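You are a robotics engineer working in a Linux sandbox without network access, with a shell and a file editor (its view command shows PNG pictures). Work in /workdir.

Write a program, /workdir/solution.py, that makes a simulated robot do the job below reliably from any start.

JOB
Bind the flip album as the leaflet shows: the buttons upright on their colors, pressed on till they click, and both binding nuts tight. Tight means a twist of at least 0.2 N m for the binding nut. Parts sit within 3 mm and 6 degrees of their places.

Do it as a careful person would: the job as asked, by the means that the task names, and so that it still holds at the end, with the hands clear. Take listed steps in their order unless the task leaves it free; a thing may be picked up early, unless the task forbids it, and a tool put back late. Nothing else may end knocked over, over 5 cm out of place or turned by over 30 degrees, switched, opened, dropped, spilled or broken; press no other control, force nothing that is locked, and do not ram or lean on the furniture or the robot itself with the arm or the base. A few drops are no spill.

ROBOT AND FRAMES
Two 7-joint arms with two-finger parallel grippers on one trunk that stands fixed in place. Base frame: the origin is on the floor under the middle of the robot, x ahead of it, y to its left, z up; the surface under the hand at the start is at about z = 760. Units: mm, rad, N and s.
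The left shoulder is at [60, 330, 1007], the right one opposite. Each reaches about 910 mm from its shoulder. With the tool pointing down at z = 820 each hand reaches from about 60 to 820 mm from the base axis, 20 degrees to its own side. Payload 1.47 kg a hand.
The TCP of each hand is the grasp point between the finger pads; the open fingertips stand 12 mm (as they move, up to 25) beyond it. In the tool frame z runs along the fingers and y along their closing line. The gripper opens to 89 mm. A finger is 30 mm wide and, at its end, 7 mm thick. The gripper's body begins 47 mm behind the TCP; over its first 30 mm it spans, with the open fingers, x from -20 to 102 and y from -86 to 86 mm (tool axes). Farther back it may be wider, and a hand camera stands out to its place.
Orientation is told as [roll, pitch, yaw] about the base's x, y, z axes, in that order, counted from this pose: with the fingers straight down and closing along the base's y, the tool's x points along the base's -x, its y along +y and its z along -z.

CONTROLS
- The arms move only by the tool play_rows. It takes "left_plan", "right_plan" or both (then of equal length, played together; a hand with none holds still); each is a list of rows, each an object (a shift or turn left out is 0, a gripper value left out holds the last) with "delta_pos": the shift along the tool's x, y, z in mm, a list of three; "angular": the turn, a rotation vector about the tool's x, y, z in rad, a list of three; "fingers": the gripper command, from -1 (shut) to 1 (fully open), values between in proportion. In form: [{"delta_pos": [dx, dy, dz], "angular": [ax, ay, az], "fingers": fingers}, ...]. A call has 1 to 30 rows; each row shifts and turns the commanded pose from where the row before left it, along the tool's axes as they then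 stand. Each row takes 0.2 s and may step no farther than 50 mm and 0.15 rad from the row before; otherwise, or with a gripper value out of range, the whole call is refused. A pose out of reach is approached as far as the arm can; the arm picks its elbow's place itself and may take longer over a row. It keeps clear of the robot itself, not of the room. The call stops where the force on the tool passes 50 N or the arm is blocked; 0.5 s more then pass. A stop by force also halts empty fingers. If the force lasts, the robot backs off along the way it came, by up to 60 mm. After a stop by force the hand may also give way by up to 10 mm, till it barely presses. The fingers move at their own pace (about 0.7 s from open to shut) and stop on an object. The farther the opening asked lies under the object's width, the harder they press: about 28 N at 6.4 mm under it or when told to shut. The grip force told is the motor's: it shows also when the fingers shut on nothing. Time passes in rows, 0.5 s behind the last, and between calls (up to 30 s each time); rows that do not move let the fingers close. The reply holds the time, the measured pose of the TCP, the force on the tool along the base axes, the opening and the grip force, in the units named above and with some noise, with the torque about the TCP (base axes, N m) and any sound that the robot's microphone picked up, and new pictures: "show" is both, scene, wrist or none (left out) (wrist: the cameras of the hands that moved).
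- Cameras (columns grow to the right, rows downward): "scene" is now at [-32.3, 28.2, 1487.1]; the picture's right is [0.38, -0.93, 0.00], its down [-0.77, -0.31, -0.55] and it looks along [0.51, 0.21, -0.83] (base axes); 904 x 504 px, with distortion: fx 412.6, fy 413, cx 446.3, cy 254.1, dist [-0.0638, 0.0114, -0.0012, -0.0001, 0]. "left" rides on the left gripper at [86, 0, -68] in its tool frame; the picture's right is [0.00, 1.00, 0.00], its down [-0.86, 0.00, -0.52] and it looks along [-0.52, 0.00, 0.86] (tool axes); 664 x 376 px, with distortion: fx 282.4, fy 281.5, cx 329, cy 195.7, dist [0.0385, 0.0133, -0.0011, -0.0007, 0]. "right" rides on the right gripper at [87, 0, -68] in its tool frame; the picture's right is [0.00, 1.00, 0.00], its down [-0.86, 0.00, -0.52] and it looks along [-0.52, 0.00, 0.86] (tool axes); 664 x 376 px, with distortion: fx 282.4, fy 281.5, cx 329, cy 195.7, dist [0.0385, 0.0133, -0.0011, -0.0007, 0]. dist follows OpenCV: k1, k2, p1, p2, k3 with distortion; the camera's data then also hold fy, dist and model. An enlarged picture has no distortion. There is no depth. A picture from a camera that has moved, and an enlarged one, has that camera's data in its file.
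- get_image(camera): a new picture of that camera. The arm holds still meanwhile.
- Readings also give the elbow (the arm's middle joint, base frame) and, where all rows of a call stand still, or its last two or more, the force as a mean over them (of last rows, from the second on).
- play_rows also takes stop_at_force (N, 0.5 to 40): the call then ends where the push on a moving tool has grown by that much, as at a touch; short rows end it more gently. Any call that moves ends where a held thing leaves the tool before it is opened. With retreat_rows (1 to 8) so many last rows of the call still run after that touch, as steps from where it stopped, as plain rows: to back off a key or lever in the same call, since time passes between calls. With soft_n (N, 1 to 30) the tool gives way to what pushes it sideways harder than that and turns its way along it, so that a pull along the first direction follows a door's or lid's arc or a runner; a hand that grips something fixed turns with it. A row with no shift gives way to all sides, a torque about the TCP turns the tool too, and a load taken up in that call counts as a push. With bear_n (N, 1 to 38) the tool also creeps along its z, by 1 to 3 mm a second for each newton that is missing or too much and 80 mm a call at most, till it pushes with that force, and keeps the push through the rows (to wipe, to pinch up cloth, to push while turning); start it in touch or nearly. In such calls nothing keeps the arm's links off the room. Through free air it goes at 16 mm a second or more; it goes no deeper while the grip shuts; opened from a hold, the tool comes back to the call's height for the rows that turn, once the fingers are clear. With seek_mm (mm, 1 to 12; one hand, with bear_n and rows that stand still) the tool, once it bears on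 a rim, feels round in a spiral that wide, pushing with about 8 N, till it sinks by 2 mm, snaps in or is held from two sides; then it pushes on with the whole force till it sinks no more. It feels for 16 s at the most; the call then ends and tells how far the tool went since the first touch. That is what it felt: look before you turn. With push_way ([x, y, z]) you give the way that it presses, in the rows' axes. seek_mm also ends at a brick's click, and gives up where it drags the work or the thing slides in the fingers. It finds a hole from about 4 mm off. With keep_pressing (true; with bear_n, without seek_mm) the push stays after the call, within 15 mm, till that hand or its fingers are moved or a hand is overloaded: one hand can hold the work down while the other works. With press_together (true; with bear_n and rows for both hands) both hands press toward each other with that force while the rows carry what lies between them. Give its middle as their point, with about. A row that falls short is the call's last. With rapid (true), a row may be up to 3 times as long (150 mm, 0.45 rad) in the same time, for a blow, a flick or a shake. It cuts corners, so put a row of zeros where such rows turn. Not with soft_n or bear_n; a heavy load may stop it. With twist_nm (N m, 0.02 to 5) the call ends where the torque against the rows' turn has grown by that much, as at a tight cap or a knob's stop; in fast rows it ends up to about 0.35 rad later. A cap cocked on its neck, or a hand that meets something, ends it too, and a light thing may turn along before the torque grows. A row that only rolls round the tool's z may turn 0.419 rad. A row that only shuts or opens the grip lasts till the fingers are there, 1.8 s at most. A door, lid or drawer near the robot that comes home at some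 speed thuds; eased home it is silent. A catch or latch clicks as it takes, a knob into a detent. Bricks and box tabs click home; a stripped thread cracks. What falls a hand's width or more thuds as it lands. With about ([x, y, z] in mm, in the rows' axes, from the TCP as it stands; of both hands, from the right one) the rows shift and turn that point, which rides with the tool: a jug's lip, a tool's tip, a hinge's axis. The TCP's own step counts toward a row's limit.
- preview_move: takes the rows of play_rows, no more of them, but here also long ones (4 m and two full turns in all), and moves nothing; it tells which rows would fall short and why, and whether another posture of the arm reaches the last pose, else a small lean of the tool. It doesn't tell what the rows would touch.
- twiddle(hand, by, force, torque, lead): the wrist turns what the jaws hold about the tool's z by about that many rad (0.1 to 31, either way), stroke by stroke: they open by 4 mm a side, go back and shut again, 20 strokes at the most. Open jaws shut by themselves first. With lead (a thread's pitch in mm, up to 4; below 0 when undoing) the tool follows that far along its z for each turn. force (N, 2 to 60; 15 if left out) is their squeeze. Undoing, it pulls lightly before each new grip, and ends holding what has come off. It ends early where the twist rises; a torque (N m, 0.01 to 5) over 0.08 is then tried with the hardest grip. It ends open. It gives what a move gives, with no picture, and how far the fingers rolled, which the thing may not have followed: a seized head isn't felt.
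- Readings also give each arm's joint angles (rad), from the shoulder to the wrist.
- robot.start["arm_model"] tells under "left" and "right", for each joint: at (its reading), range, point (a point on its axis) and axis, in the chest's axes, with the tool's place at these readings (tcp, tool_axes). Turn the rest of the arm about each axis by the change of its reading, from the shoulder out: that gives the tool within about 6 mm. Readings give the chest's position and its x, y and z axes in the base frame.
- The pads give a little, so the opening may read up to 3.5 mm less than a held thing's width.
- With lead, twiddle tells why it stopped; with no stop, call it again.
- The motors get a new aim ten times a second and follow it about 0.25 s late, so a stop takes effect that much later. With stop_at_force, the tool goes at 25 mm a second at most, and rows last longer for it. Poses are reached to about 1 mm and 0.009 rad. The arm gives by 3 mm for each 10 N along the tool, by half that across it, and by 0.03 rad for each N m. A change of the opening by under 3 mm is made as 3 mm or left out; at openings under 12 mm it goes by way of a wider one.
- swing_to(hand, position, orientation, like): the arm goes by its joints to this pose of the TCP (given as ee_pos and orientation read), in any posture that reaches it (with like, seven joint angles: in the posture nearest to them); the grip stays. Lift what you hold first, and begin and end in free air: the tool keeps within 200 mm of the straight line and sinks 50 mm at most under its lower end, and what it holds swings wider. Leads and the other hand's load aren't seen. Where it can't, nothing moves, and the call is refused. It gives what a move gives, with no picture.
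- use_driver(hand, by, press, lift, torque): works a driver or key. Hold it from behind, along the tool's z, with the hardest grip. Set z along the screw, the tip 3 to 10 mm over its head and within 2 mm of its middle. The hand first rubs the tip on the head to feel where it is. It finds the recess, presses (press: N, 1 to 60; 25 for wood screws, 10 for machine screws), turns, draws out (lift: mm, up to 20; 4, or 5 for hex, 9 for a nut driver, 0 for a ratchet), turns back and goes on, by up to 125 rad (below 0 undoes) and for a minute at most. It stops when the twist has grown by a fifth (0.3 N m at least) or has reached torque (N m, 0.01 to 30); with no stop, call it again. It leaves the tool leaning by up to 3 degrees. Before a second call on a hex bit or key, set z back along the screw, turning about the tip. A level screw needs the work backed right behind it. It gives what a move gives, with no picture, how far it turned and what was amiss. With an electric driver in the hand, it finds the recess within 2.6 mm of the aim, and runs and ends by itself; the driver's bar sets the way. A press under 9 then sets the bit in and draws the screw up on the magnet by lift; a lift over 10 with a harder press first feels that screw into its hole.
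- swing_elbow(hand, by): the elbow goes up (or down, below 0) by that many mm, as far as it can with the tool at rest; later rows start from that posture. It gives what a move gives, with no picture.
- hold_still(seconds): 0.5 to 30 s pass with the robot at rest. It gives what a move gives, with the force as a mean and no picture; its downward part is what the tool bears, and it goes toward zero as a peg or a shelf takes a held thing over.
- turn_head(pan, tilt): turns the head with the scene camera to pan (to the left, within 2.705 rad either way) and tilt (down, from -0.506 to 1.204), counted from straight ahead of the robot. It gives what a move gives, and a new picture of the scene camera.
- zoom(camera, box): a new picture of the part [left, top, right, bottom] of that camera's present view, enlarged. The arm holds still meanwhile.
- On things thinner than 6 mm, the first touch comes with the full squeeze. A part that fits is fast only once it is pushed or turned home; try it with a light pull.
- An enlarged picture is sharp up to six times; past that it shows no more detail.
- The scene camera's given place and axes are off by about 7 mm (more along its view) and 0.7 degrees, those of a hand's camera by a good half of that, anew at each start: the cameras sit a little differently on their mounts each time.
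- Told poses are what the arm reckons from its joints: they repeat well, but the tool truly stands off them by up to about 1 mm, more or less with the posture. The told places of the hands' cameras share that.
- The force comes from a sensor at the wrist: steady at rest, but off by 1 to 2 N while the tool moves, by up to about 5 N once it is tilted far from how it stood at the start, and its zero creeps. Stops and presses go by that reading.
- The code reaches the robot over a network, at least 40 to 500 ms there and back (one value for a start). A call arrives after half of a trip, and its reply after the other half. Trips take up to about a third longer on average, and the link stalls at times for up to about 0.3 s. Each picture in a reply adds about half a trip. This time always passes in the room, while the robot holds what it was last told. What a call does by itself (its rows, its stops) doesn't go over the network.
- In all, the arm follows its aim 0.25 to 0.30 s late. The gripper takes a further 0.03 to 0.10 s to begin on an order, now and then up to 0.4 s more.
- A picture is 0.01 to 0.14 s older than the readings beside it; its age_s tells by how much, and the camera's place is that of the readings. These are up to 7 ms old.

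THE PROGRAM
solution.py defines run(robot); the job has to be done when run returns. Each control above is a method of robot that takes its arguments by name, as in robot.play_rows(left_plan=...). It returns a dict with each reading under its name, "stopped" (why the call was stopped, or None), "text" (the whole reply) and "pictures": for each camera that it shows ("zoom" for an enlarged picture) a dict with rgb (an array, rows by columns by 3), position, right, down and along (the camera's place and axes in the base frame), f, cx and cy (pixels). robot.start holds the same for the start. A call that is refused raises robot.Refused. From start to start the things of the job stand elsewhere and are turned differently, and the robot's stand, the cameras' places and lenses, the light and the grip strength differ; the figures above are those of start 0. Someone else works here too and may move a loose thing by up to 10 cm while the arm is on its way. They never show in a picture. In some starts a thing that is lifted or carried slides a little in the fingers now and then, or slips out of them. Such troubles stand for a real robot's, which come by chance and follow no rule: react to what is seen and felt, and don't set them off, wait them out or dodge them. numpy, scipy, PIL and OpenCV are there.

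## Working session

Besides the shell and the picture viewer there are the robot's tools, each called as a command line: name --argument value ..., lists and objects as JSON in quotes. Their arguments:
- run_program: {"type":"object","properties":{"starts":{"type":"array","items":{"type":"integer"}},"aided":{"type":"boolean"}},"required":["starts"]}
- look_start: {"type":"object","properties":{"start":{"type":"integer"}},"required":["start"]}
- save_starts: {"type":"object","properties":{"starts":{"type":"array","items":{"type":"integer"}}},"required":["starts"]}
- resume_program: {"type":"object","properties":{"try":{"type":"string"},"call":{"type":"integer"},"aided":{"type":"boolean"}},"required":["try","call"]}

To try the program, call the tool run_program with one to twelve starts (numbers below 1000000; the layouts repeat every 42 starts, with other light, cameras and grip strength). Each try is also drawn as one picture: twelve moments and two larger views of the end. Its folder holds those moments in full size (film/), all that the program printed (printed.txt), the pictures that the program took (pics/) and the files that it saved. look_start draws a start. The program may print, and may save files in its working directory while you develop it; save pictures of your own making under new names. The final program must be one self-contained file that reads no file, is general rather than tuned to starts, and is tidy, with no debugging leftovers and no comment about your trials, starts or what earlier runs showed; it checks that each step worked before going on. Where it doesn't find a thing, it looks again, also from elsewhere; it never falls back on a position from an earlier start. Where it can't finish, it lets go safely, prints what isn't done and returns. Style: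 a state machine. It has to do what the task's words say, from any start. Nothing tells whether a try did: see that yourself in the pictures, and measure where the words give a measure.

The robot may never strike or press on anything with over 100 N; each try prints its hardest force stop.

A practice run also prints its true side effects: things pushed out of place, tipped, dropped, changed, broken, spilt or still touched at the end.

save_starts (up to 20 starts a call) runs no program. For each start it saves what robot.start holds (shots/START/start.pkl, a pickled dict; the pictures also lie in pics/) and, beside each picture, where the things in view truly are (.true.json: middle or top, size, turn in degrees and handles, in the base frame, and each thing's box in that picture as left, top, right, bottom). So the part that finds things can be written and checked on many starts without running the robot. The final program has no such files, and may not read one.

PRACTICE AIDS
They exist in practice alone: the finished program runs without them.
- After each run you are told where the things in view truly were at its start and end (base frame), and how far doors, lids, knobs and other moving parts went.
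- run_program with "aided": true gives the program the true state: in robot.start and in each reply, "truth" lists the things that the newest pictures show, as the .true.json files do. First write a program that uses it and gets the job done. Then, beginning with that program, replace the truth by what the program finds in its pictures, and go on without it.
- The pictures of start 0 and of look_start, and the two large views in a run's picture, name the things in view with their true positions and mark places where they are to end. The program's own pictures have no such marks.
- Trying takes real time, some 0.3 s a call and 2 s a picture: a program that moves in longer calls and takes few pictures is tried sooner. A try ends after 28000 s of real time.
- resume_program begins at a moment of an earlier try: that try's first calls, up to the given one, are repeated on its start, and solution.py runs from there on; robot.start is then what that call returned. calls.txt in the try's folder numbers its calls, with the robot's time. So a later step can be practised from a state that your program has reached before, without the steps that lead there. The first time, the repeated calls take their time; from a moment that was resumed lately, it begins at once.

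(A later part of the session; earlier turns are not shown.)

```bash
cd /workdir; cat src/50_hand.py
```

```text
# ---------------------------------------------------------------- the robot

def fingertip(opening):
    """How far the fingertips stand beyond the TCP."""
    return np.sqrt(55 ** 2 - (opening / 2 - 9) ** 2) - 30.04


def finger_command(opening):
    return float(np.clip(2 * opening / FULL_OPENING - 1, -1, 1))


def finger_outline(opening):
    """The fingers' edges that the hand camera sees, in the tool frame."""
    z, edges = fingertip(opening) - 0.18 * ((opening - 20) / 69) ** 2, []
    for s in (-1, 1):
        y = s * (opening / 2 + 0.06)
        edges += [line((14.6, y + s * 2.5, z - 0.33), (14.6, y + s * 6, z - 0.33), 0.5),
                  line((16, y + s * 6.85, z - 3), (16, y + s * 6.85, z - 13), 0.7),
                  line((-11, y, z - 0.53), (11, y, z - 0.53), 1.0),
                  line((-14.86, y, z - 6), (-14.86, y, z - 32), 1.0),
                  line((7.66, y + s * 13.87, z - 5.19), (7.66, y + s * 13.87, z - 14.19), 0.7),
                  line((7.66, y + s * 8, z - 3.19), (7.66, y + s * 10.5, z - 3.19), 0.4)]
    return joined(*edges)


@lru_cache(None)
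def gripper_body(width, opening):
    """Points on the gripper's underside, in the tool frame, as it goes from opening to width."""
    z, inner, outer = fingertip(width), width / 2, opening / 2
    side = np.vstack([
        lattice(span(-15.5, 15.5, 2.5), span(inner + 0.5, outer + 6.8, 2.5), [z]),
        lattice([-15.5, 15.5], [inner + 0.5, outer + 6.8], span(z - 4, z - 40, 4)),
        lattice([-15.5, 15.5], span(inner + 0.5, outer + 20, 5), span(z - 44, -47, 5)),
        lattice(span(-8, 8, 4), [outer + 10.5, outer + 14], [z - 5]),
        *(lattice(span(-15, 15, 5), span(outer + near, outer + far, 5), [z - rise])
          for near, far, rise in ((0, 20, 41), (20, 32, 50), (32, 53, 60)))])
    return np.vstack([side, side * (1, -1, 1), lattice(span(-28, 28, 6), span(-54, 54, 6), [-47]),
                      lattice(span(30, 104, 6), span(-30, 30, 6), [-55]),
                      lattice([-50, 50, 104], [-50, 50], [-100]), lattice([-60], span(-45, 45, 10), span(-100, -320, 12))])


def tool_at(place, yaw, lean=(0, 0, 0)):
    return pose(place, lean) @ level(0, 0, 0, yaw) @ DOWN


def heading(tool):
    return yaw_of(tool @ DOWN)


def tool_tilt(tools):
    return np.arccos(np.clip(-tools[..., 2, 2], -1, 1))


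def screwing(tool, axis, by, step):
    """The tool's poses as it turns a nut down an upright post through this point."""
    return [raised(turned(tool, axis, -turn * UP), -turn * THREAD_PITCH / (2 * np.pi)) for turn in span(0, by, step)[1:]]


class Link:
    """The robot's controls; keeps the latest readings and the sounds heard."""

    def __init__(self, robot):
        self.robot, self.now = robot, dict(robot.start)
        self.lenses = dict(robot.start['pictures'])
        self.heard = ''

    def call(self, control, **arguments):
        try:
            reply = getattr(self.robot, control)(**arguments)
        except self.robot.Refused as refusal:
            raise Setback(f'{control} was refused: {refusal}') from refusal
        self.now.update(reply)
        self.heard += str(reply.get('heard') or '')
        return reply

    def zoom(self, camera, camera_pose, points):
        """An enlarged picture of the part of a camera's view that holds these points."""
        lens = self.lenses[camera]
        size = np.array(lens['rgb'].shape[1::-1])
        d = moved(np.linalg.inv(camera_pose), points)
        ray = np.clip(d[:, :2] / np.maximum(d[:, 2:], 1.0), -1.5, 1.5)
        uv = ray * (1 + lens['dist'][0] * (ray * ray).sum(1, keepdims=True)) * lens['f'] + (lens['cx'], lens['cy'])
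        extent = size * np.clip((np.ptp(uv, axis=0) / size).max(), 1 / 6, 1)
        corner = np.clip((uv.min(0) + uv.max(0) - extent) / 2, 0, size - extent)
        return self.call('zoom', camera=camera, box=[int(v) for v in (*corner, *(corner + extent))])['pictures']['zoom']


Load = namedtuple('Load', 'kind pose width')  # a held part, with its pose in the tool frame


class Hand:
    """One arm with its gripper and camera."""

    def __init__(self, link, name):
        self.link, self.name = link, name
        self.side = 1 if name == 'left' else -1
        self.shoulder = SHOULDER * (1, self.side, 1)
        self.mount = pose(CAMERA_PLACE, (0, -CAMERA_TILT, 0)) @ level(0, 0, 0, np.pi / 2)
        self.calibrated = False
        self.aim = self.pose    # where the tool should stand, given what it was last told
        self.load = self.lost = None

    def reading(self, name):
        return self.link.now[f'{self.name}_{name}']

    @property
    def pose(self):
        return pose(self.reading('ee_pos'), Rotation.from_euler('xyz', self.reading('orientation')).as_rotvec()) @ DOWN

    @property
    def opening(self):
        return self.reading('gripper_width')

    @property
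    def force(self):
        return np.array(self.reading('ft_force'))

    @property
    def push(self):
        return self.force[2]

    @property
    def twist(self):
        return self.reading('torque')[2]

    @property
    def wound(self):
        """Whether the shoulder or the forearm has turned round toward the end of its range."""
        return np.abs(self.reading('joint angles'))[[0, 4]].max() > 2

    @property
    def carried(self):
        return Part(self.load.kind, self.pose @ self.load.pose)

    def body(self, opening=None):
        """Points on the gripper, as it goes to that opening, and on its load, in the tool frame."""
        points = gripper_body(*sorted((round(self.opening), round(opening or self.opening))))
        return np.vstack([points, moved(self.load.pose, self.load.kind.body[::5])]) if self.load else points

    def fingertips(self):
        """Points on the ends of the fingers."""
        points = self.body()
        return moved(self.pose, points[points[:, 2] > points[:, 2].max() - 1])

    def bearing(self, tool):
        wrist = moved(tool, (0, 0, -WRIST_LENGTH)) - self.shoulder
        return np.arctan2(wrist[1], wrist[0])

    def roll(self, tool):
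        """Where the last joint stands in its range at this pose, counted like the yaw."""
        return wrapped(heading(tool) + np.pi - self.bearing(tool))

    def present_roll(self):
        joint = self.side * self.reading('joint angles')[6]
        return joint + wrapped(self.roll(self.pose) - joint)

    def reaches(self, tool):
        wrist = (moved(tool, (0, 0, -WRIST_LENGTH)) - self.shoulder) @ tool[:3, :3]
        return (np.hypot(np.hypot(*wrist[:2]) - SHOULDER_OFFSET, wrist[2]) <= ARM_LENGTH
                and abs(self.roll(tool)) <= MAX_ROLL)

    def at_ease(self, tool):
        """Whether the wrist stays well within its range; it allows a steep lean only toward the side."""
        roll = abs(self.roll(tool))
        return roll < 2.1 and (roll > 1.45 or tool_tilt(tool) < MOST_TOOL_TILT)

    def rest_pose(self):
        place = PARK * (1, self.side, 1)
        return tool_at(place, np.clip(self.present_roll(), -2, 2) - np.pi + self.bearing(tool_at(place, 0)))

    def way(self, goal, step):
        """Poses on the straight way to goal; the hand turns the way round that its last joint allows."""
        start = self.aim
        turn = wrapped(heading(goal) - heading(start))
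        if abs(turn) > 0.3:
            turn = self.roll(goal) - self.present_roll() + wrapped(self.bearing(goal) - self.bearing(start))
        shift, lean = goal[:3, 3] - start[:3, 3], lean_of(start @ DOWN)
        tip = lean_of(goal @ DOWN) - lean
        n = int(max(np.linalg.norm(shift) / step, (abs(turn) + np.linalg.norm(tip)) / 0.14)) + 1
        return [tool_at(start[:3, 3] + t * shift, heading(start) + t * turn, lean + t * tip)
                for t in np.arange(1, n + 1) / n]

    def play(self, poses, opening=None, **limit):
        """Moves through the poses, or up to a limit of the force; returns whether it met that."""
        rows, last = [], self.aim
        for goal in poses:
            jump = goal[:3, 3] - last[:3, 3]
            for share in np.linspace(1, 0, int(np.linalg.norm(jump) / 45) + 2)[1:]:
                reached = shifted(goal, -share * jump)
                step, last = np.linalg.inv(last) @ reached, reached
                rows.append({'delta_pos': step[:3, 3].tolist(), 'angular': turn_of(step).tolist()})
        if opening is not None:
            rows[0]['fingers'] = finger_command(opening)
        for first in range(0, len(rows), 30):
            stopped = self.link.call('play_rows', **{f'{self.name}_plan': rows[first:first + 30]}, **limit)['stopped']
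            self.aim = self.pose
            if self.load and not self.holds(self.load.width):
                self.lost, self.load = self.carried, None
                raise Setback(f'the {self.lost.kind.name} slipped out of the fingers')
            if stopped and limit and 'force' in stopped:
                return True
            if stopped:
                raise Setback(stopped)
        miss = np.linalg.inv(last) @ self.pose
        if np.linalg.norm(miss[:3, 3]) > 15:
            raise Setback(f'the {self.name} arm fell short')
        if np.linalg.norm(miss[:3, 3]) < 2.5 and np.linalg.norm(turn_of(miss)) < 0.02:
            self.aim = last @ pose(0.4 * miss[:3, 3], 0.3 * turn_of(miss))
        return False

    def go(self, goal, step=25.0, **limit):
        return self.play(self.way(goal, step), **limit)

    def travel(self, goal, relief, opening=None):
        """Goes over everything in the way, and ends at goal or as far over it as keeps it clear."""
        if self.reading('joint angles')[1] < LOW_ELBOW and not self.wound:
            self.link.call('swing_elbow', hand=self.name, by=200)
        body = self.body(opening)
        poses = [shifted(T, -relief.board[:3, 0] * relief.overreach(moved(T, body)))
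                 for T in (self.aim, *self.way(goal, 25.0))]
        lifts = [max(0, CLEARANCE - relief.room(points, 8), LOWEST_TRAVEL - points[:, 2].min())
                 for points in (moved(T, body) for T in poses)]
        lifts = np.array(lifts) + [T[2, 3] for T in poses]
        ridge = np.minimum(np.maximum.accumulate(lifts), np.maximum.accumulate(lifts[::-1])[::-1])
        heights = [*maximum_filter1d(ridge, 3), ridge[-1]]  # it is up a step early, and stays up a step longer
        self.play([raised(T, z - T[2, 3]) for T, z in zip([*poses, poses[-1]], heights)], opening)

    def straighten(self):
        """Swings to the place of rest from near by, into the posture from which the arm reaches out best."""
        rest = self.rest_pose()
        if np.linalg.norm(self.pose[:3, 3] - rest[:3, 3]) > 150:
            raise Setback(f'the {self.name} arm does not get to its place of rest')
        with suppress(Setback):
            self.link.call('swing_to', hand=self.name, position=rest[:3, 3].tolist(), orientation=[0, 0, float(heading(rest))],
                           like=[*POSTURE, float(self.side * self.roll(rest))])
        self.aim = self.pose

    def approach(self, goal, up, heights, touch=TOUCH):
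        """Comes down along up toward goal, righting itself at each of these heights, till it touches
        something. Returns the height at which it ends."""
        free = self.push
        for height in heights:
            ahead = (self.pose[:3, 3] - goal[:3, 3]) @ up - height
            touched = self.go(shifted(goal, height * up), np.clip(ahead / 8, 0.7, 5.0), stop_at_force=touch)
            if touched or self.push - free > touch / 2:
                break
        return (self.pose[:3, 3] - goal[:3, 3]) @ up

    def coax(self, free):
        """Presses lightly on what the load has caught on, and gives way to the side to which that pushes it,
        till the force is back at free. Returns how far it has given way."""
        start = goal = raised(self.aim, GIVE * (self.push - free[2] - TOUCH - 1))
        for _ in range(5):
            self.go(goal, 1.0)
            force = self.force - free
            if force[2] < 1:
                break
            goal = shifted(goal, force * (1, 1, 0) * 0.6 / max(0.6, np.hypot(*force[:2])))
        return goal[:3, 3] - start[:3, 3]

    def ease(self, free=0.0):
        """Backs off till the push is no longer much over free."""
        for _ in range(3):
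            if self.push - free > TOUCH:
                self.go(raised(self.aim, GIVE * (self.push - free - 1)))

    def grip(self, opening):
        self.link.call('play_rows', **{f'{self.name}_plan': [{'fingers': finger_command(opening)}]})

    def twiddle(self, by):
        """Turns a nut down stroke by stroke, by so many rad or till it meets its seat."""
        self.link.call('twiddle', hand=self.name, by=by, torque=0.08, lead=THREAD_PITCH)
        self.aim = self.pose

    def wrench(self, axis, width):
        """Turns a nut with the hardest grip, a little at a time, till it resists enough or turns out to run
        free. Returns the greatest twist felt."""
        free, twists = self.twist, [0.0]
        self.grip(0)
        for tool in screwing(self.aim, axis, 1.5, 0.08) if self.holds(width) else ():
            self.play([tool])
            twists.append(self.twist - free)
            if twists[-1] > NUT_TWIST or (len(twists) > 4 and max(twists) < 0.05):
                break
        return max(twists)

    def holds(self, width):
        return width - 4 < self.opening < width + 4

    def release(self):
        """Lets go of the load, and returns it as it lies."""
        part, width = self.carried, self.load.width
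        self.load = None
        self.grip(width + RELEASE)
        return part

    def sighting_poses(self, tools, points, room):
        """Those of the tool's poses at which the camera sees these points with so much room past the hand."""
        body = cKDTree(self.body())
        for tool in tools:
            ahead = moved(np.linalg.inv(tool @ self.mount), points)
            rays = moved(self.mount, np.linspace(0.3 * ahead, ahead, 40))
            if np.all(np.abs(ahead[:, :2]) < np.multiply((1.0, 0.55), ahead[:, 2:])) and body.query(rays)[0].min() > room:
                yield tool

    def view(self, points, margin):
        """An enlarged picture of these points, with a margin round them."""
        corners = np.vstack([points + side for side in ring(margin, 8)])
        picture = self.link.zoom(self.name, self.pose @ self.mount, corners)
        return View(picture, self.pose @ self.mount)

    def view_past(self, points, margin):
        """The same of things beyond the hand: what the fingers and their load hide is left out."""
        view, y, z = self.view(points, margin), self.opening / 2, fingertip(self.opening)
        finger = np.vstack([lattice([-15.5, 16.5], [y, y + 7.5], [z, z - 50]), lattice([-8, 8], [y + 15], [z - 3, z - 50])])
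        for side in (-1, 1):
            view.hide(moved(self.pose, finger * (1, side, 1)))
        if self.load:
            view.hide(self.carried.body)
        return view

    def calibrate(self):
        """Finds how the camera truly sits on the hand from the look of the fingers."""
        views = []
        for opening in (FULL_OPENING, 50, 20):
            self.grip(opening)
            outline = finger_outline(self.opening)
            views.append(self.view(moved(self.pose, outline[0]), 12))
            views[-1].outline, views[-1].camera = outline, self.mount
        seen, score = refine(views, lambda view, _: view.outline, np.eye(4), (4, 4, 4, 0.005, 0.005, 0.005),
                             (8, 7, 6, 4, 2.5, 1.5, 0.8, 0.5))
        if score < 0.6:
            raise Setback(f'the {self.name} camera does not show its fingers clearly')
        self.mount, self.calibrated = np.linalg.inv(seen) @ self.mount, True
```

```bash
cd /workdir; cat src/60_plan.py
```

```text
# ---------------------------------------------------------------- planning

Grasp = namedtuple('Grasp', 'hand tool width gap')    # the tool's pose is in the part's frame
Plan = namedtuple('Plan', 'part grasp goal way')      # the way is 'bind', 'relay' or 'drag'
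APPROACHES = ((12, 3, 0.0), (6, 1, 1.5))              # the opening over the width, the room round it, a penalty


@lru_cache(None)
def grips(kind):
    """All ways to hold a kind of part: the tool's poses in the part's frame, the widths and the penalties."""
    ways = []
    for hold in kind.holds:
        for turn, pitch, depth, offset in product(hold.headings, hold.pitches, hold.depths, hold.offsets):
            on_pad = np.clip(offset, -12, 12)
            tool = pose((offset - on_pad, 0, 0), (0, pitch, 0)) @ level(on_pad, 0, depth - fingertip(hold.width))
            cost = hold.cost + 1.5 * abs(pitch - hold.pitches[0]) + 0.3 * (hold.depths[0] - depth) + abs(offset) / 16
            ways.append((level(*hold.centre, turn) @ DOWN @ tool, hold.width, cost))
    return [np.array(column) for column in zip(*ways)]


def laid_down(kind, grasp):
    """The most upright pose in which a part can be set down with this grasp, counted from the ground."""
    pitch = np.arctan2(grasp.tool[2, 0], -grasp.tool[2, 2])
    tilt = max(0.0, abs(pitch) - MOST_LEAN)
    if tilt > kind.rights_itself:
        tilt = np.ceil(tilt / (np.pi / 2)) * np.pi / 2
    T = pose(turn=-np.sign(pitch) * tilt * grasp.tool[:3, 1])
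    return raised(T, -moved(T, kind.body)[:, 2].min())


def at_rest(kind, T):
    """The pose of a part that is let go at T."""
    body = moved(T, kind.body)
    return turned(T, body[body[:, 2].argmin()], -lean_of(T)) if tilt_of(T) < kind.rights_itself else T


def drop(kind, grasp):
    """How far over the ground the part may be when it is set down with this grasp; the gripper gets there first."""
    body = gripper_body(grasp.width, grasp.width + RELEASE)
    return max(MOST_DROP, 0.1 - moved(laid_down(kind, grasp) @ grasp.tool, body)[:, 2].min())


class Planner:
    """Finds ways to move one part. The first of the hands is preferred; so are closing lines other than
    the shunned ones, and fingers that keep away from what stands behind the board."""

    def __init__(self, bench, hands, shunned, part, ignoring=()):
        self.bench, self.hands, self.shunned, self.part = bench, hands, shunned, part
        self.relief = bench.relief(without=[part, *ignoring])

    def room(self, grasp, T, gap, margin):
        """How far the gripper stays over everything when it holds the part at T."""
        tool = T @ grasp.tool
        if not (grasp.hand.reaches(tool) and grasp.hand.reaches(raised(tool, 60))):
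            return -np.inf
        return self.relief.room(moved(tool, gripper_body(grasp.width, grasp.width + gap)), margin)

    def grasps(self, T, makeshift, most_pitch=np.inf):
        """The proper or the makeshift grasps by which the part can be picked up at T, best first."""
        tools, widths, costs = grips(self.part.kind)
        placed = T @ tools
        usable = np.flatnonzero(((costs >= MAKESHIFT) == makeshift) & (tool_tilt(tools) <= most_pitch + 0.001)
                                & (tool_tilt(placed) <= MOST_TOOL_TILT))
        costs = costs + 2.5 * tool_tilt(placed) + sum(1.5 * (np.abs(placed[:, :3, 1] @ line) > 0.9) for line in self.shunned)
        fingers = np.linalg.inv(self.bench.board)[0] @ placed
        behind = fingers[:, 3] + 15 * np.abs(fingers[:, 0]) + (widths / 2 + 20) * np.abs(fingers[:, 1]) - BOARD_HALF[0] - 20
        costs += (0.03 + 0.15 * len(self.shunned)) * np.maximum(0, behind)
        totals = costs[usable, None, None] + np.array([0, 0.5])[:, None] + [cost for _, _, cost in APPROACHES]
        for k, hand, approach in zip(*np.unravel_index(np.argsort(totals, axis=None, kind='stable'), totals.shape)):
            gap, margin, _ = APPROACHES[approach]
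            grasp = Grasp(self.hands[hand], tools[usable[k]], widths[usable[k]], gap)
            if self.room(grasp, T, gap, margin) >= 0.2:
                yield grasp

    def fits(self, grasp, seat):
        """Whether the part, held like that, can be brought to this pose in the album."""
        kind = self.part.kind
        return self.room(grasp, seat, 1, kind.seat_margin) >= -kind.seat_drop

    def direct(self, T, makeshift=False):
        """A plan that takes the part from T straight into the album."""
        kind = self.part.kind
        seats = [self.bench.seat().pose @ level(0, 0, 0, turn) for turn in kind.seat_turns]
        for grasp in self.grasps(T, makeshift, kind.seat_tilt):
            best_roll = MAX_ROLL if kind is NUT else grasp.hand.roll(T @ grasp.tool) / 2
            for seat in sorted(seats, key=lambda seat: abs(grasp.hand.roll(seat @ grasp.tool) - best_roll)):
                if self.fits(grasp, seat):
                    return Plan(self.part, grasp, seat, 'bind')
        return None

    def free_spots(self, perched):
        """Level poses with room for the part, on the bare board or perched on the spacers' rails: the roomy ones
        first, and of those the ones near the album."""
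        kind, board = self.part.kind, self.bench.board
        body, spots = kind.body[::23] + kind.depth * UP, []
        places = lattice(span(-90, 90, 10), span(-360, 360, 15), [0])
        if perched:
            places = [moved(np.linalg.inv(board) @ riser.pose, (0, side * RAIL_Y, -SPACER.depth))
                      for riser in self.bench.risers if riser.kind is SPACER for side in (-1, 1)]
        for x, y, z in places:
            for turn in ALL_ROUND[::2]:
                spot = level(x, y, z, turn)
                if np.all(np.abs(moved(spot, body)[:, :2]) < np.array(BOARD_HALF) - 20):
                    margins = [m for m in (8, 20, 30) if self.relief.room(moved(board @ spot, body), m) > -0.5]
                    if margins:
                        spots.append((np.hypot(x, y) - 6 * margins[-1], board @ spot))
                    elif kind.round:
                        break
        return [spot for _, spot in sorted(spots, key=lambda spot: spot[0])]

    def leads_on(self, T):
        """Whether the part can be bound from T or, if it is overturned there, be turned on."""
        T = at_rest(self.part.kind, T)
        if tilt_of(T) > MOST_TOOL_TILT:
            return any(self.grasps(T, False))
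        return self.direct(T) or self.part.kind.depth < 4 and self.direct(T, True)

    def relay(self, grasps, onward=True, far_from=()):
        """A plan that sets the part down on a free spot far from these parts; with onward, on one from where
        the job goes on."""
        kind, verdicts = self.part.kind, {}
        drops = sorted(((drop(kind, grasp), grasp) for grasp in islice(grasps, 400)), key=lambda pair: pair[0])
        drops = [pair for pair in drops[:12] if pair[0] <= (RIGHTING_DROP if kind.round else MOST_DROP)]
        if not drops:
            return None
        perched = onward and kind is WASHER and tilt_of(laid_down(kind, drops[0][1])) > 3  # for the fingers to get under it
        spots = [T for T in self.free_spots(perched) if all(apart(T, part.pose) > 150 for part in far_from)]
        for height, grasp in drops:
            for T in spots @ laid_down(kind, grasp) if spots else ():
                room = self.room(grasp, T, RELEASE, 4) if grasp.hand.at_ease(T @ grasp.tool) else -np.inf
                key = T.round(1).tobytes()
                if room >= -height:
                    if onward and key not in verdicts and len(verdicts) < 40:
                        verdicts[key] = self.leads_on(T)
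                    if not onward or verdicts.get(key):
                        return Plan(self.part, grasp, raised(T, max(0, -room)), 'relay')
        return None

    def drag(self):
        """A plan that drags the part, with the fingertips on its top, to a bare spot where it can be picked up."""
        kind, T, tips = self.part.kind, self.part.pose, gripper_body(TIP_OPENING, TIP_OPENING)
        lying = T if tilt_of(T) > (MOST_TOOL_TILT if kind.round else np.pi / 2) else levelled(T)
        lying = raised(lying, BOARD_Z - moved(lying, kind.body)[:, 2].min())
        surface = Relief(self.bench.board, np.inf, self.part.body)
        tools = [tool_at(self.part.middle + aside, turn)
                 for aside, turn in product(ring(0, 1) + ring(6, 8) + ring(12, 8), ALL_ROUND)]
        tools = [raised(tool, -surface.room(moved(tool, tips))) for tool in tools]
        tools = [tool for tool in tools if self.relief.room(moved(tool, tips), 1) > 1]
        for distance, direction in product(span(15, 125, 10), ring(1, 16) if tools else ()):
            shifts, goal = span(4, distance, 4)[:, None, None] * direction, shifted(lying, distance * direction)
            if (abs(self.relief.room(moved(goal, kind.body[::5]))) < 0.5 and self.relief.room(self.part.body[::5] + shifts).min() > -2.5
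                    and (any(self.grasps(goal, False)) or self.leads_on(goal))):
                for tool, hand in product(tools, self.hands):
                    if (hand.reaches(tool) and hand.reaches(shifted(tool, distance * direction + 60 * UP))
                            and self.relief.room(moved(tool, tips) + shifts, 1).min() > 1):
                        return Plan(self.part, Grasp(hand, np.linalg.inv(T) @ tool, TIP_OPENING, 0), goal, 'drag')
        return None


def viewpoints(hand, relief, target, first_heading, distance):
    """Poses from which a hand's camera has a clear view of a point, best first."""
    outward = np.cross((0, 0, 1), hand.shoulder - target)
    for tilt, turn in product((0, 0.2, 0.4, 0.6), sorted(wrapped(ALL_ROUND), key=abs)):
        tool = tool_at(target, first_heading + turn, tilt * outward / np.linalg.norm(outward)) @ level(-20, 0, -distance)
        sight = np.linspace(target, (tool @ hand.mount)[:3, 3], 80)[6:]
        if (hand.reaches(tool) and relief.room(sight, 3) > 0
                and relief.room(moved(tool, gripper_body(LOOKING_OPENING, LOOKING_OPENING)), 8) >= CLEARANCE):
            yield tool
```

```bash
cd /workdir; sed -n 1,300p src/70_job.py
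```

```text
# ---------------------------------------------------------------- the job

TILES = (-315, -105, 105, 315)  # the places along the board of which the head takes enlarged pictures
CHART_HEIGHT = 11.0             # of the loose parts' tops over the board


class Job:
    """The state machine. Each state returns the next one, or raises a Setback, which leads to recover."""

    def __init__(self, robot):
        self.link = Link(robot)
        self.hands = [Hand(self.link, 'left'), Hand(self.link, 'right')]  # the hand at work comes first
        self.bench = self.part = self.plan = None
        self.begin_step()

    @property
    def hand(self):
        return self.hands[0]

    def run(self):
        state = self.survey
        while state:
            try:
                state = state()
            except Setback as setback:
                print(f'Setback: {setback}.')
                self.setbacks += 1
                state = self.recover if self.setbacks <= MAX_SETBACKS else self.give_up

    # ------------------------------------------------------------ states

    def survey(self):
        """Finds the board and the parts with the head camera."""
        for hand in self.hands:
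            hand.go(hand.rest_pose(), 40.0)
            hand.straighten()
        views, board = self.head_views()
        self.bench = Bench(levelled(board, BOARD_Z))
        for sighting in sightings(self.head_charts(views, board), self.bench.wanted(), self.bench.bound()):
            _, part, view = sighting
            if len(part.kind.riser):
                self.bench.risers.append(Part(part.kind, view.slid(levelled(part.pose), RISER_Z + part.kind.depth)))
                self.bench.loose.append(self.bench.risers[-1])
            else:
                self.bench.loose.append(settled(sighting, self.bench.relief(), 11))
        return self.register

    def register(self):
        """Measures the album with a hand camera, and moves all that the head has found to match."""
        bench = self.bench
        sheet = bench.top_sheet()
        score, seen, view = measure(self.inspect(sheet, 30, np.pi / 2 + self.setbacks, 130), sheet, 20, sheet.kind.yaws(0.07))
        if score < sheet.kind.least_score:
            raise Setback('the album does not show clearly')
        bench.move(view.slid(levelled(seen.pose), sheet.pose[2, 3]) @ np.linalg.inv(sheet.pose))
        bench.registered = True
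        return self.choose

    def choose(self):
        """Plans how to get a part for the step at hand into the album."""
        bench = self.bench
        if bench.done == len(STEPS):
            return self.finish
        if self.relays > MAX_RELAYS:
            return self.give_up
        if self.hand.wound and not any(part.seen_by for part in bench.loose):
            self.park()
        seat = bench.seat()
        parts = [part for part in bench.loose if part.kind is seat.kind]
        if not parts:
            return self.search
        parts = [part for part in parts if part not in bench.risers] or parts
        parts.sort(key=lambda part: (not part.seen_by, apart(part.pose, seat.pose)))
        self.plan = next(filter(None, self.plans(parts)), None)
        self.part = self.plan.part if self.plan else parts[0]
        if self.plan and self.plan.grasp.hand in self.part.seen_by:
            return self.drag if self.plan.way == 'drag' else self.pick
        if self.plan or not self.part.seen_by:
            return self.look
        if bench.wall == WALL_X:
            bench.wall, self.part.seen_by = WALL_X + WALL_GAPS, []
        elif bench.clutter:
            bench.clutter = []
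        else:
            self.forget(self.part)
            raise Setback(f'there is no way to pick up the {seat.kind.name}')
        return self.choose

    def look(self):
        """Measures the chosen part from near by, with the hand that is to pick it up."""
        part, first = self.part, heading(self.hand.pose)
        if self.plan:
            self.employ(self.plan.grasp.hand)
            first = heading(part.pose @ self.plan.grasp.tool)
        meant = self.hand
        if not self.examine(part, first):
            self.forget(part)
            raise Setback(f'the {part.kind.name} is not where it was seen')
        part.seen_by.append(meant)
        return self.choose

    def drag(self):
        """Drags a part into the open with a light touch of the fingertips."""
        part, grasp, goal, _ = self.plan
        self.employ(grasp.hand)
        hand, tool = self.hand, part.pose @ grasp.tool
        hand.travel(raised(tool, 20), self.bench.relief(), grasp.width)
        free = hand.push
        if hand.approach(tool, UP, (8, -4)) < 4:
            hand.ease(free + 1)
            hand.go(shifted(hand.aim, (goal[:3, 3] - part.pose[:3, 3]) * (1, 1, 0)), 3.0, bear_n=TOUCH + 1)
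        part.pose, part.seen_by = goal, []
        self.relays, self.shunned = self.relays + 1, []
        self.withdraw()
        return self.choose

    def pick(self):
        part, grasp = self.plan.part, self.plan.grasp
        self.employ(grasp.hand)
        hand, seen = self.hand, shifted(part.pose, part.offset)
        tool, up = seen @ grasp.tool, seen[:3, 2] if tilt_of(seen) < MOST_TOOL_TILT else UP
        for other in self.bench.loose:
            other.seen_by = []
        hand.travel(shifted(tool, 30 * up), self.bench.relief(), grasp.width + grasp.gap)
        free = hand.push
        grounded = self.bench.relief(without=[part]).room(moved(part.pose @ grasp.tool, hand.body(grasp.width))) < 1
        if hand.approach(tool, up, (22, 12, -3 if grounded else 0)) > 2.5 + grounded:
            self.bench.clutter.append(hand.fingertips())
            self.shunned.append(tool[:3, 1])
            raise Setback(f'the fingers met something over the {part.kind.name}')
        hand.ease(free)
        before = hand.pose
        hand.grip(grasp.width - SQUEEZE)
        if not hand.holds(grasp.width) or (hand.pose[:3, 3] - before[:3, 3]) @ up > 2:
            hand.grip(grasp.width + grasp.gap)
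            self.shunned.append(tool[:3, 1])
            raise Setback(f'the fingers did not get hold of the {part.kind.name}')
        held = np.linalg.inv(hand.pose) @ seen
        centring = (np.linalg.inv(grasp.tool) - held)[1, 3]
        hand.load = Load(part.kind, shifted(held, (0, centring, 0)), grasp.width)
        self.bench.loose.remove(part)
        hand.go(shifted(hand.aim, 12 * up), 6.0)
        return self.carry

    def carry(self):
        """Brings the part over its free spot, or over the album to where the marks show past it."""
        hand, bench, relief = self.hand, self.bench, self.bench.relief()
        tool = self.plan.goal @ self.plan.grasp.tool
        if self.plan.way == 'relay':
            hand.travel(raised(tool, 20), relief)
            return self.set_down
        tool = raised(tool, ALBUM_Z + POST_HEIGHT + CLEARANCE + hand.load.kind.depth - self.plan.goal[2, 3])
        marks = np.vstack([moved(mark, ring(FIELD_RADIUS, 8) if hand.load.kind in BUTTONS else [(0, 0, 0), (0, 0, -THREAD_LENGTH)])
                           for mark in bench.marks()])
        around = (shifted(tool, aside) for radius in span(0, 100, 5) for aside in ring(radius, 12))
        around = (T for T in around if hand.reaches(T) and not relief.overreach(moved(T, hand.body())))
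        hand.travel(next(hand.sighting_poses(around, marks, 7 + min(self.setbacks, 5)), tool), relief)
        return self.align

    def unload(self):
        """Plans to set down the part that the hand holds."""
        planner = Planner(self.bench, self.hands, [], self.hand.carried)
        self.plan = planner.relay([self.plan.grasp]) or planner.relay([self.plan.grasp], onward=False)
        if self.plan is None:
            raise Setback('there is no free spot')
        return self.carry

    def set_down(self):
        hand, goal, free = self.hand, self.plan.goal, self.hand.push
        hand.approach(goal @ self.plan.grasp.tool, UP, (6, -3))
        hand.ease(free)
        kind = hand.release().kind
        height = self.bench.relief().room(moved(goal, kind.body))
        self.bench.loose.append(Part(kind, at_rest(kind, raised(goal, -height))))
        self.relays += 1
        self.withdraw()
        return self.choose

    def align(self):
        """Measures how the part sits in the fingers, and where the album stands."""
        hand, kind = self.hand, self.hand.load.kind
        seen = measure_load(hand)
        if seen is not None:
            hand.load = hand.load._replace(pose=np.linalg.inv(hand.pose) @ seen)
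        elif self.setbacks < 5:
            raise Setback(f'the {kind.name} does not show clearly in the fingers')
        self.plan = self.plan._replace(grasp=self.plan.grasp._replace(tool=np.linalg.inv(hand.load.pose)))
        if tool_tilt(self.plan.grasp.tool) > kind.seat_tilt + 0.15:
            return self.unload
        self.bench.album = find_album(hand, self.bench, 15 if self.setbacks > self.misses else 6)
        return self.insert

    def insert(self):
        """Lowers the part onto the posts or its peg till it rests."""
        hand, kind = self.hand, self.hand.load.kind
        seat = self.bench.seat().pose
        turn = min(kind.seat_turns, key=lambda turn: abs(wrapped(yaw_of(hand.carried.pose) - yaw_of(seat) - turn)))
        tool = seat @ level(0, 0, 0, turn) @ self.plan.grasp.tool
        if self.misses > 1:
            tool = shifted(tool, ring(1.0, 5)[2 * self.misses % 5])
        entry, rest = kind.heights(STEPS[self.bench.done].seat)
        hand.go(raised(tool, hand.pose[2, 3] - tool[2, 3]), 12.0)
        self.placing, free = True, hand.force
        highest, lowest = max(entry - 3, rest + 1.5 + 0.2 * self.misses), max(entry - 5, rest - 4)
        height = hand.approach(tool, UP, (entry + 6, entry + 2.5, lowest))
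        for _ in range(2):
            if highest < height < entry + 2:
                aside = hand.coax(free)
                tool, self.bench.album = shifted(tool, aside), shifted(self.bench.album, aside)
                height = hand.approach(tool, UP, (lowest,))
        if height > highest or (kind is NUT and height < rest - 3):
            self.misses += 1
            raise Setback(f'the {kind.name} did not go on')
        return self.press if kind in BUTTONS else self.start_nut if kind is NUT else self.slide

    def slide(self):
        """Leads the part down the posts, joggling it where it catches."""
        hand = self.hand
        home = raised(hand.aim, self.bench.seat().pose[2, 3] - hand.carried.pose[2, 3])
        height, width = hand.pose[2, 3] - home[2, 3], hand.load.width
        lowest = max(0, -self.bench.relief().room(moved(home, gripper_body(width, width))))
        for aside, force in zip([np.zeros(3)] * 2 + ring(0.7, 3), (TOUCH + 1, 6, 6, 6, PUSH)):
            if height > lowest + 3.5:
                height = hand.approach(shifted(home, aside), UP, [h for h in (3, -2) if h < height - 1], force)
        hand.ease()
        return self.let_go

    def press(self):
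        """Presses the button on till it clicks, unless it has slid in the fingers since it was measured."""
        seen = measure_load(self.hand)
        if seen is not None and self.setbacks < 3:
            slip = np.linalg.inv(self.hand.carried.pose) @ seen
            if np.hypot(*slip[:2, 3]) > 1.5 or abs(yaw_of(slip)) > 0.05 or tilt_of(slip) > 0.08:
                raise Setback('the button has slid in the fingers')
        self.press_down()
        return self.let_go

    def push(self):
        """Pushes a part that isn't quite home down with the fingertips."""
        hand, bench, seat = self.hand, self.bench, self.bench.seat()
        spot = moved(seat.pose, seat.kind.holes).mean(0) if len(seat.kind.holes) else seat.pose[:3, 3]
        tool = self.across_album(spot + UP * fingertip(TIP_OPENING))
        hand.travel(raised(tool, ALBUM_Z + POST_HEIGHT + CLEARANCE - spot[2]), bench.relief(plus=[seat]), TIP_OPENING)
        if seat.kind in BUTTONS:
            if hand.approach(tool, UP, (10, -1)) > -0.5:
                self.press_down()
        else:
            hand.approach(tool, UP, (4, -2), PUSH)
        self.withdraw()
        return self.check

    def swivel(self):
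        """Turns a button upright on its peg, in strokes that are short enough for the gap between its neighbours."""
        hand, seat, width = self.hand, self.bench.seat(), 2 * Button.radius
        strokes = int(abs(self.skew) / 0.4) + 1
        tool = self.across_album(seat.pose[:3, 3] + UP * (fingertip(width) - 7))
        first, last = (tool_at(tool[:3, 3], heading(tool) + share * self.skew / strokes) for share in (0.5, -0.5))
        hand.travel(raised(first, 20), self.bench.relief(plus=[seat]), width + 2 * RELEASE)
        if hand.approach(first, UP, (10, 0)) > 2.5:
            raise Setback('the fingers do not get round the button')
        for _ in range(strokes):
            hand.go(first)
            hand.grip(width - SQUEEZE)
            hand.go(last)
            hand.grip(width + RELEASE)
        self.withdraw()
        return self.check

    def start_nut(self):
        """Turns the nut about its post as far as the wrist goes, so that the thread takes it."""
        hand = self.hand
        hand.play(screwing(hand.aim, hand.carried.pose[:3, 3], hand.present_roll() + MAX_ROLL - 0.5, 0.14))
        hand.release()
        return self.tighten

    def tighten(self):
        """Runs the nut down with the fingertips, then turns it with the hardest grip till the twist is enough."""
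        hand, seat, width = self.hand, self.bench.seat().pose, 2 * NUT.radius
        tool = tool_at(seat[:3, 3] + UP * (fingertip(width) - 5), hand.bearing(hand.pose) - np.pi)
        hand.travel(raised(tool, 25), self.bench.relief(plus=[Part(NUT, raised(seat, 7))]), width + 12)
        if hand.approach(tool, UP, (0,)) > 3:
            raise Setback('the fingers do not get round the nut')
        for _ in range(3):
            hand.twiddle(NUT_RUN)
            hand.grip(width + 12)
            hand.go(tool)
            self.fast = hand.wrench(seat[:3, 3], width) >= LEAST_TWIST
            hand.grip(width + 12)
            if self.fast:
                break
            hand.go(tool)
        self.withdraw()
        return self.check

    def let_go(self):
        self.hand.release()
        self.withdraw()
        return self.check

    def check(self):
```

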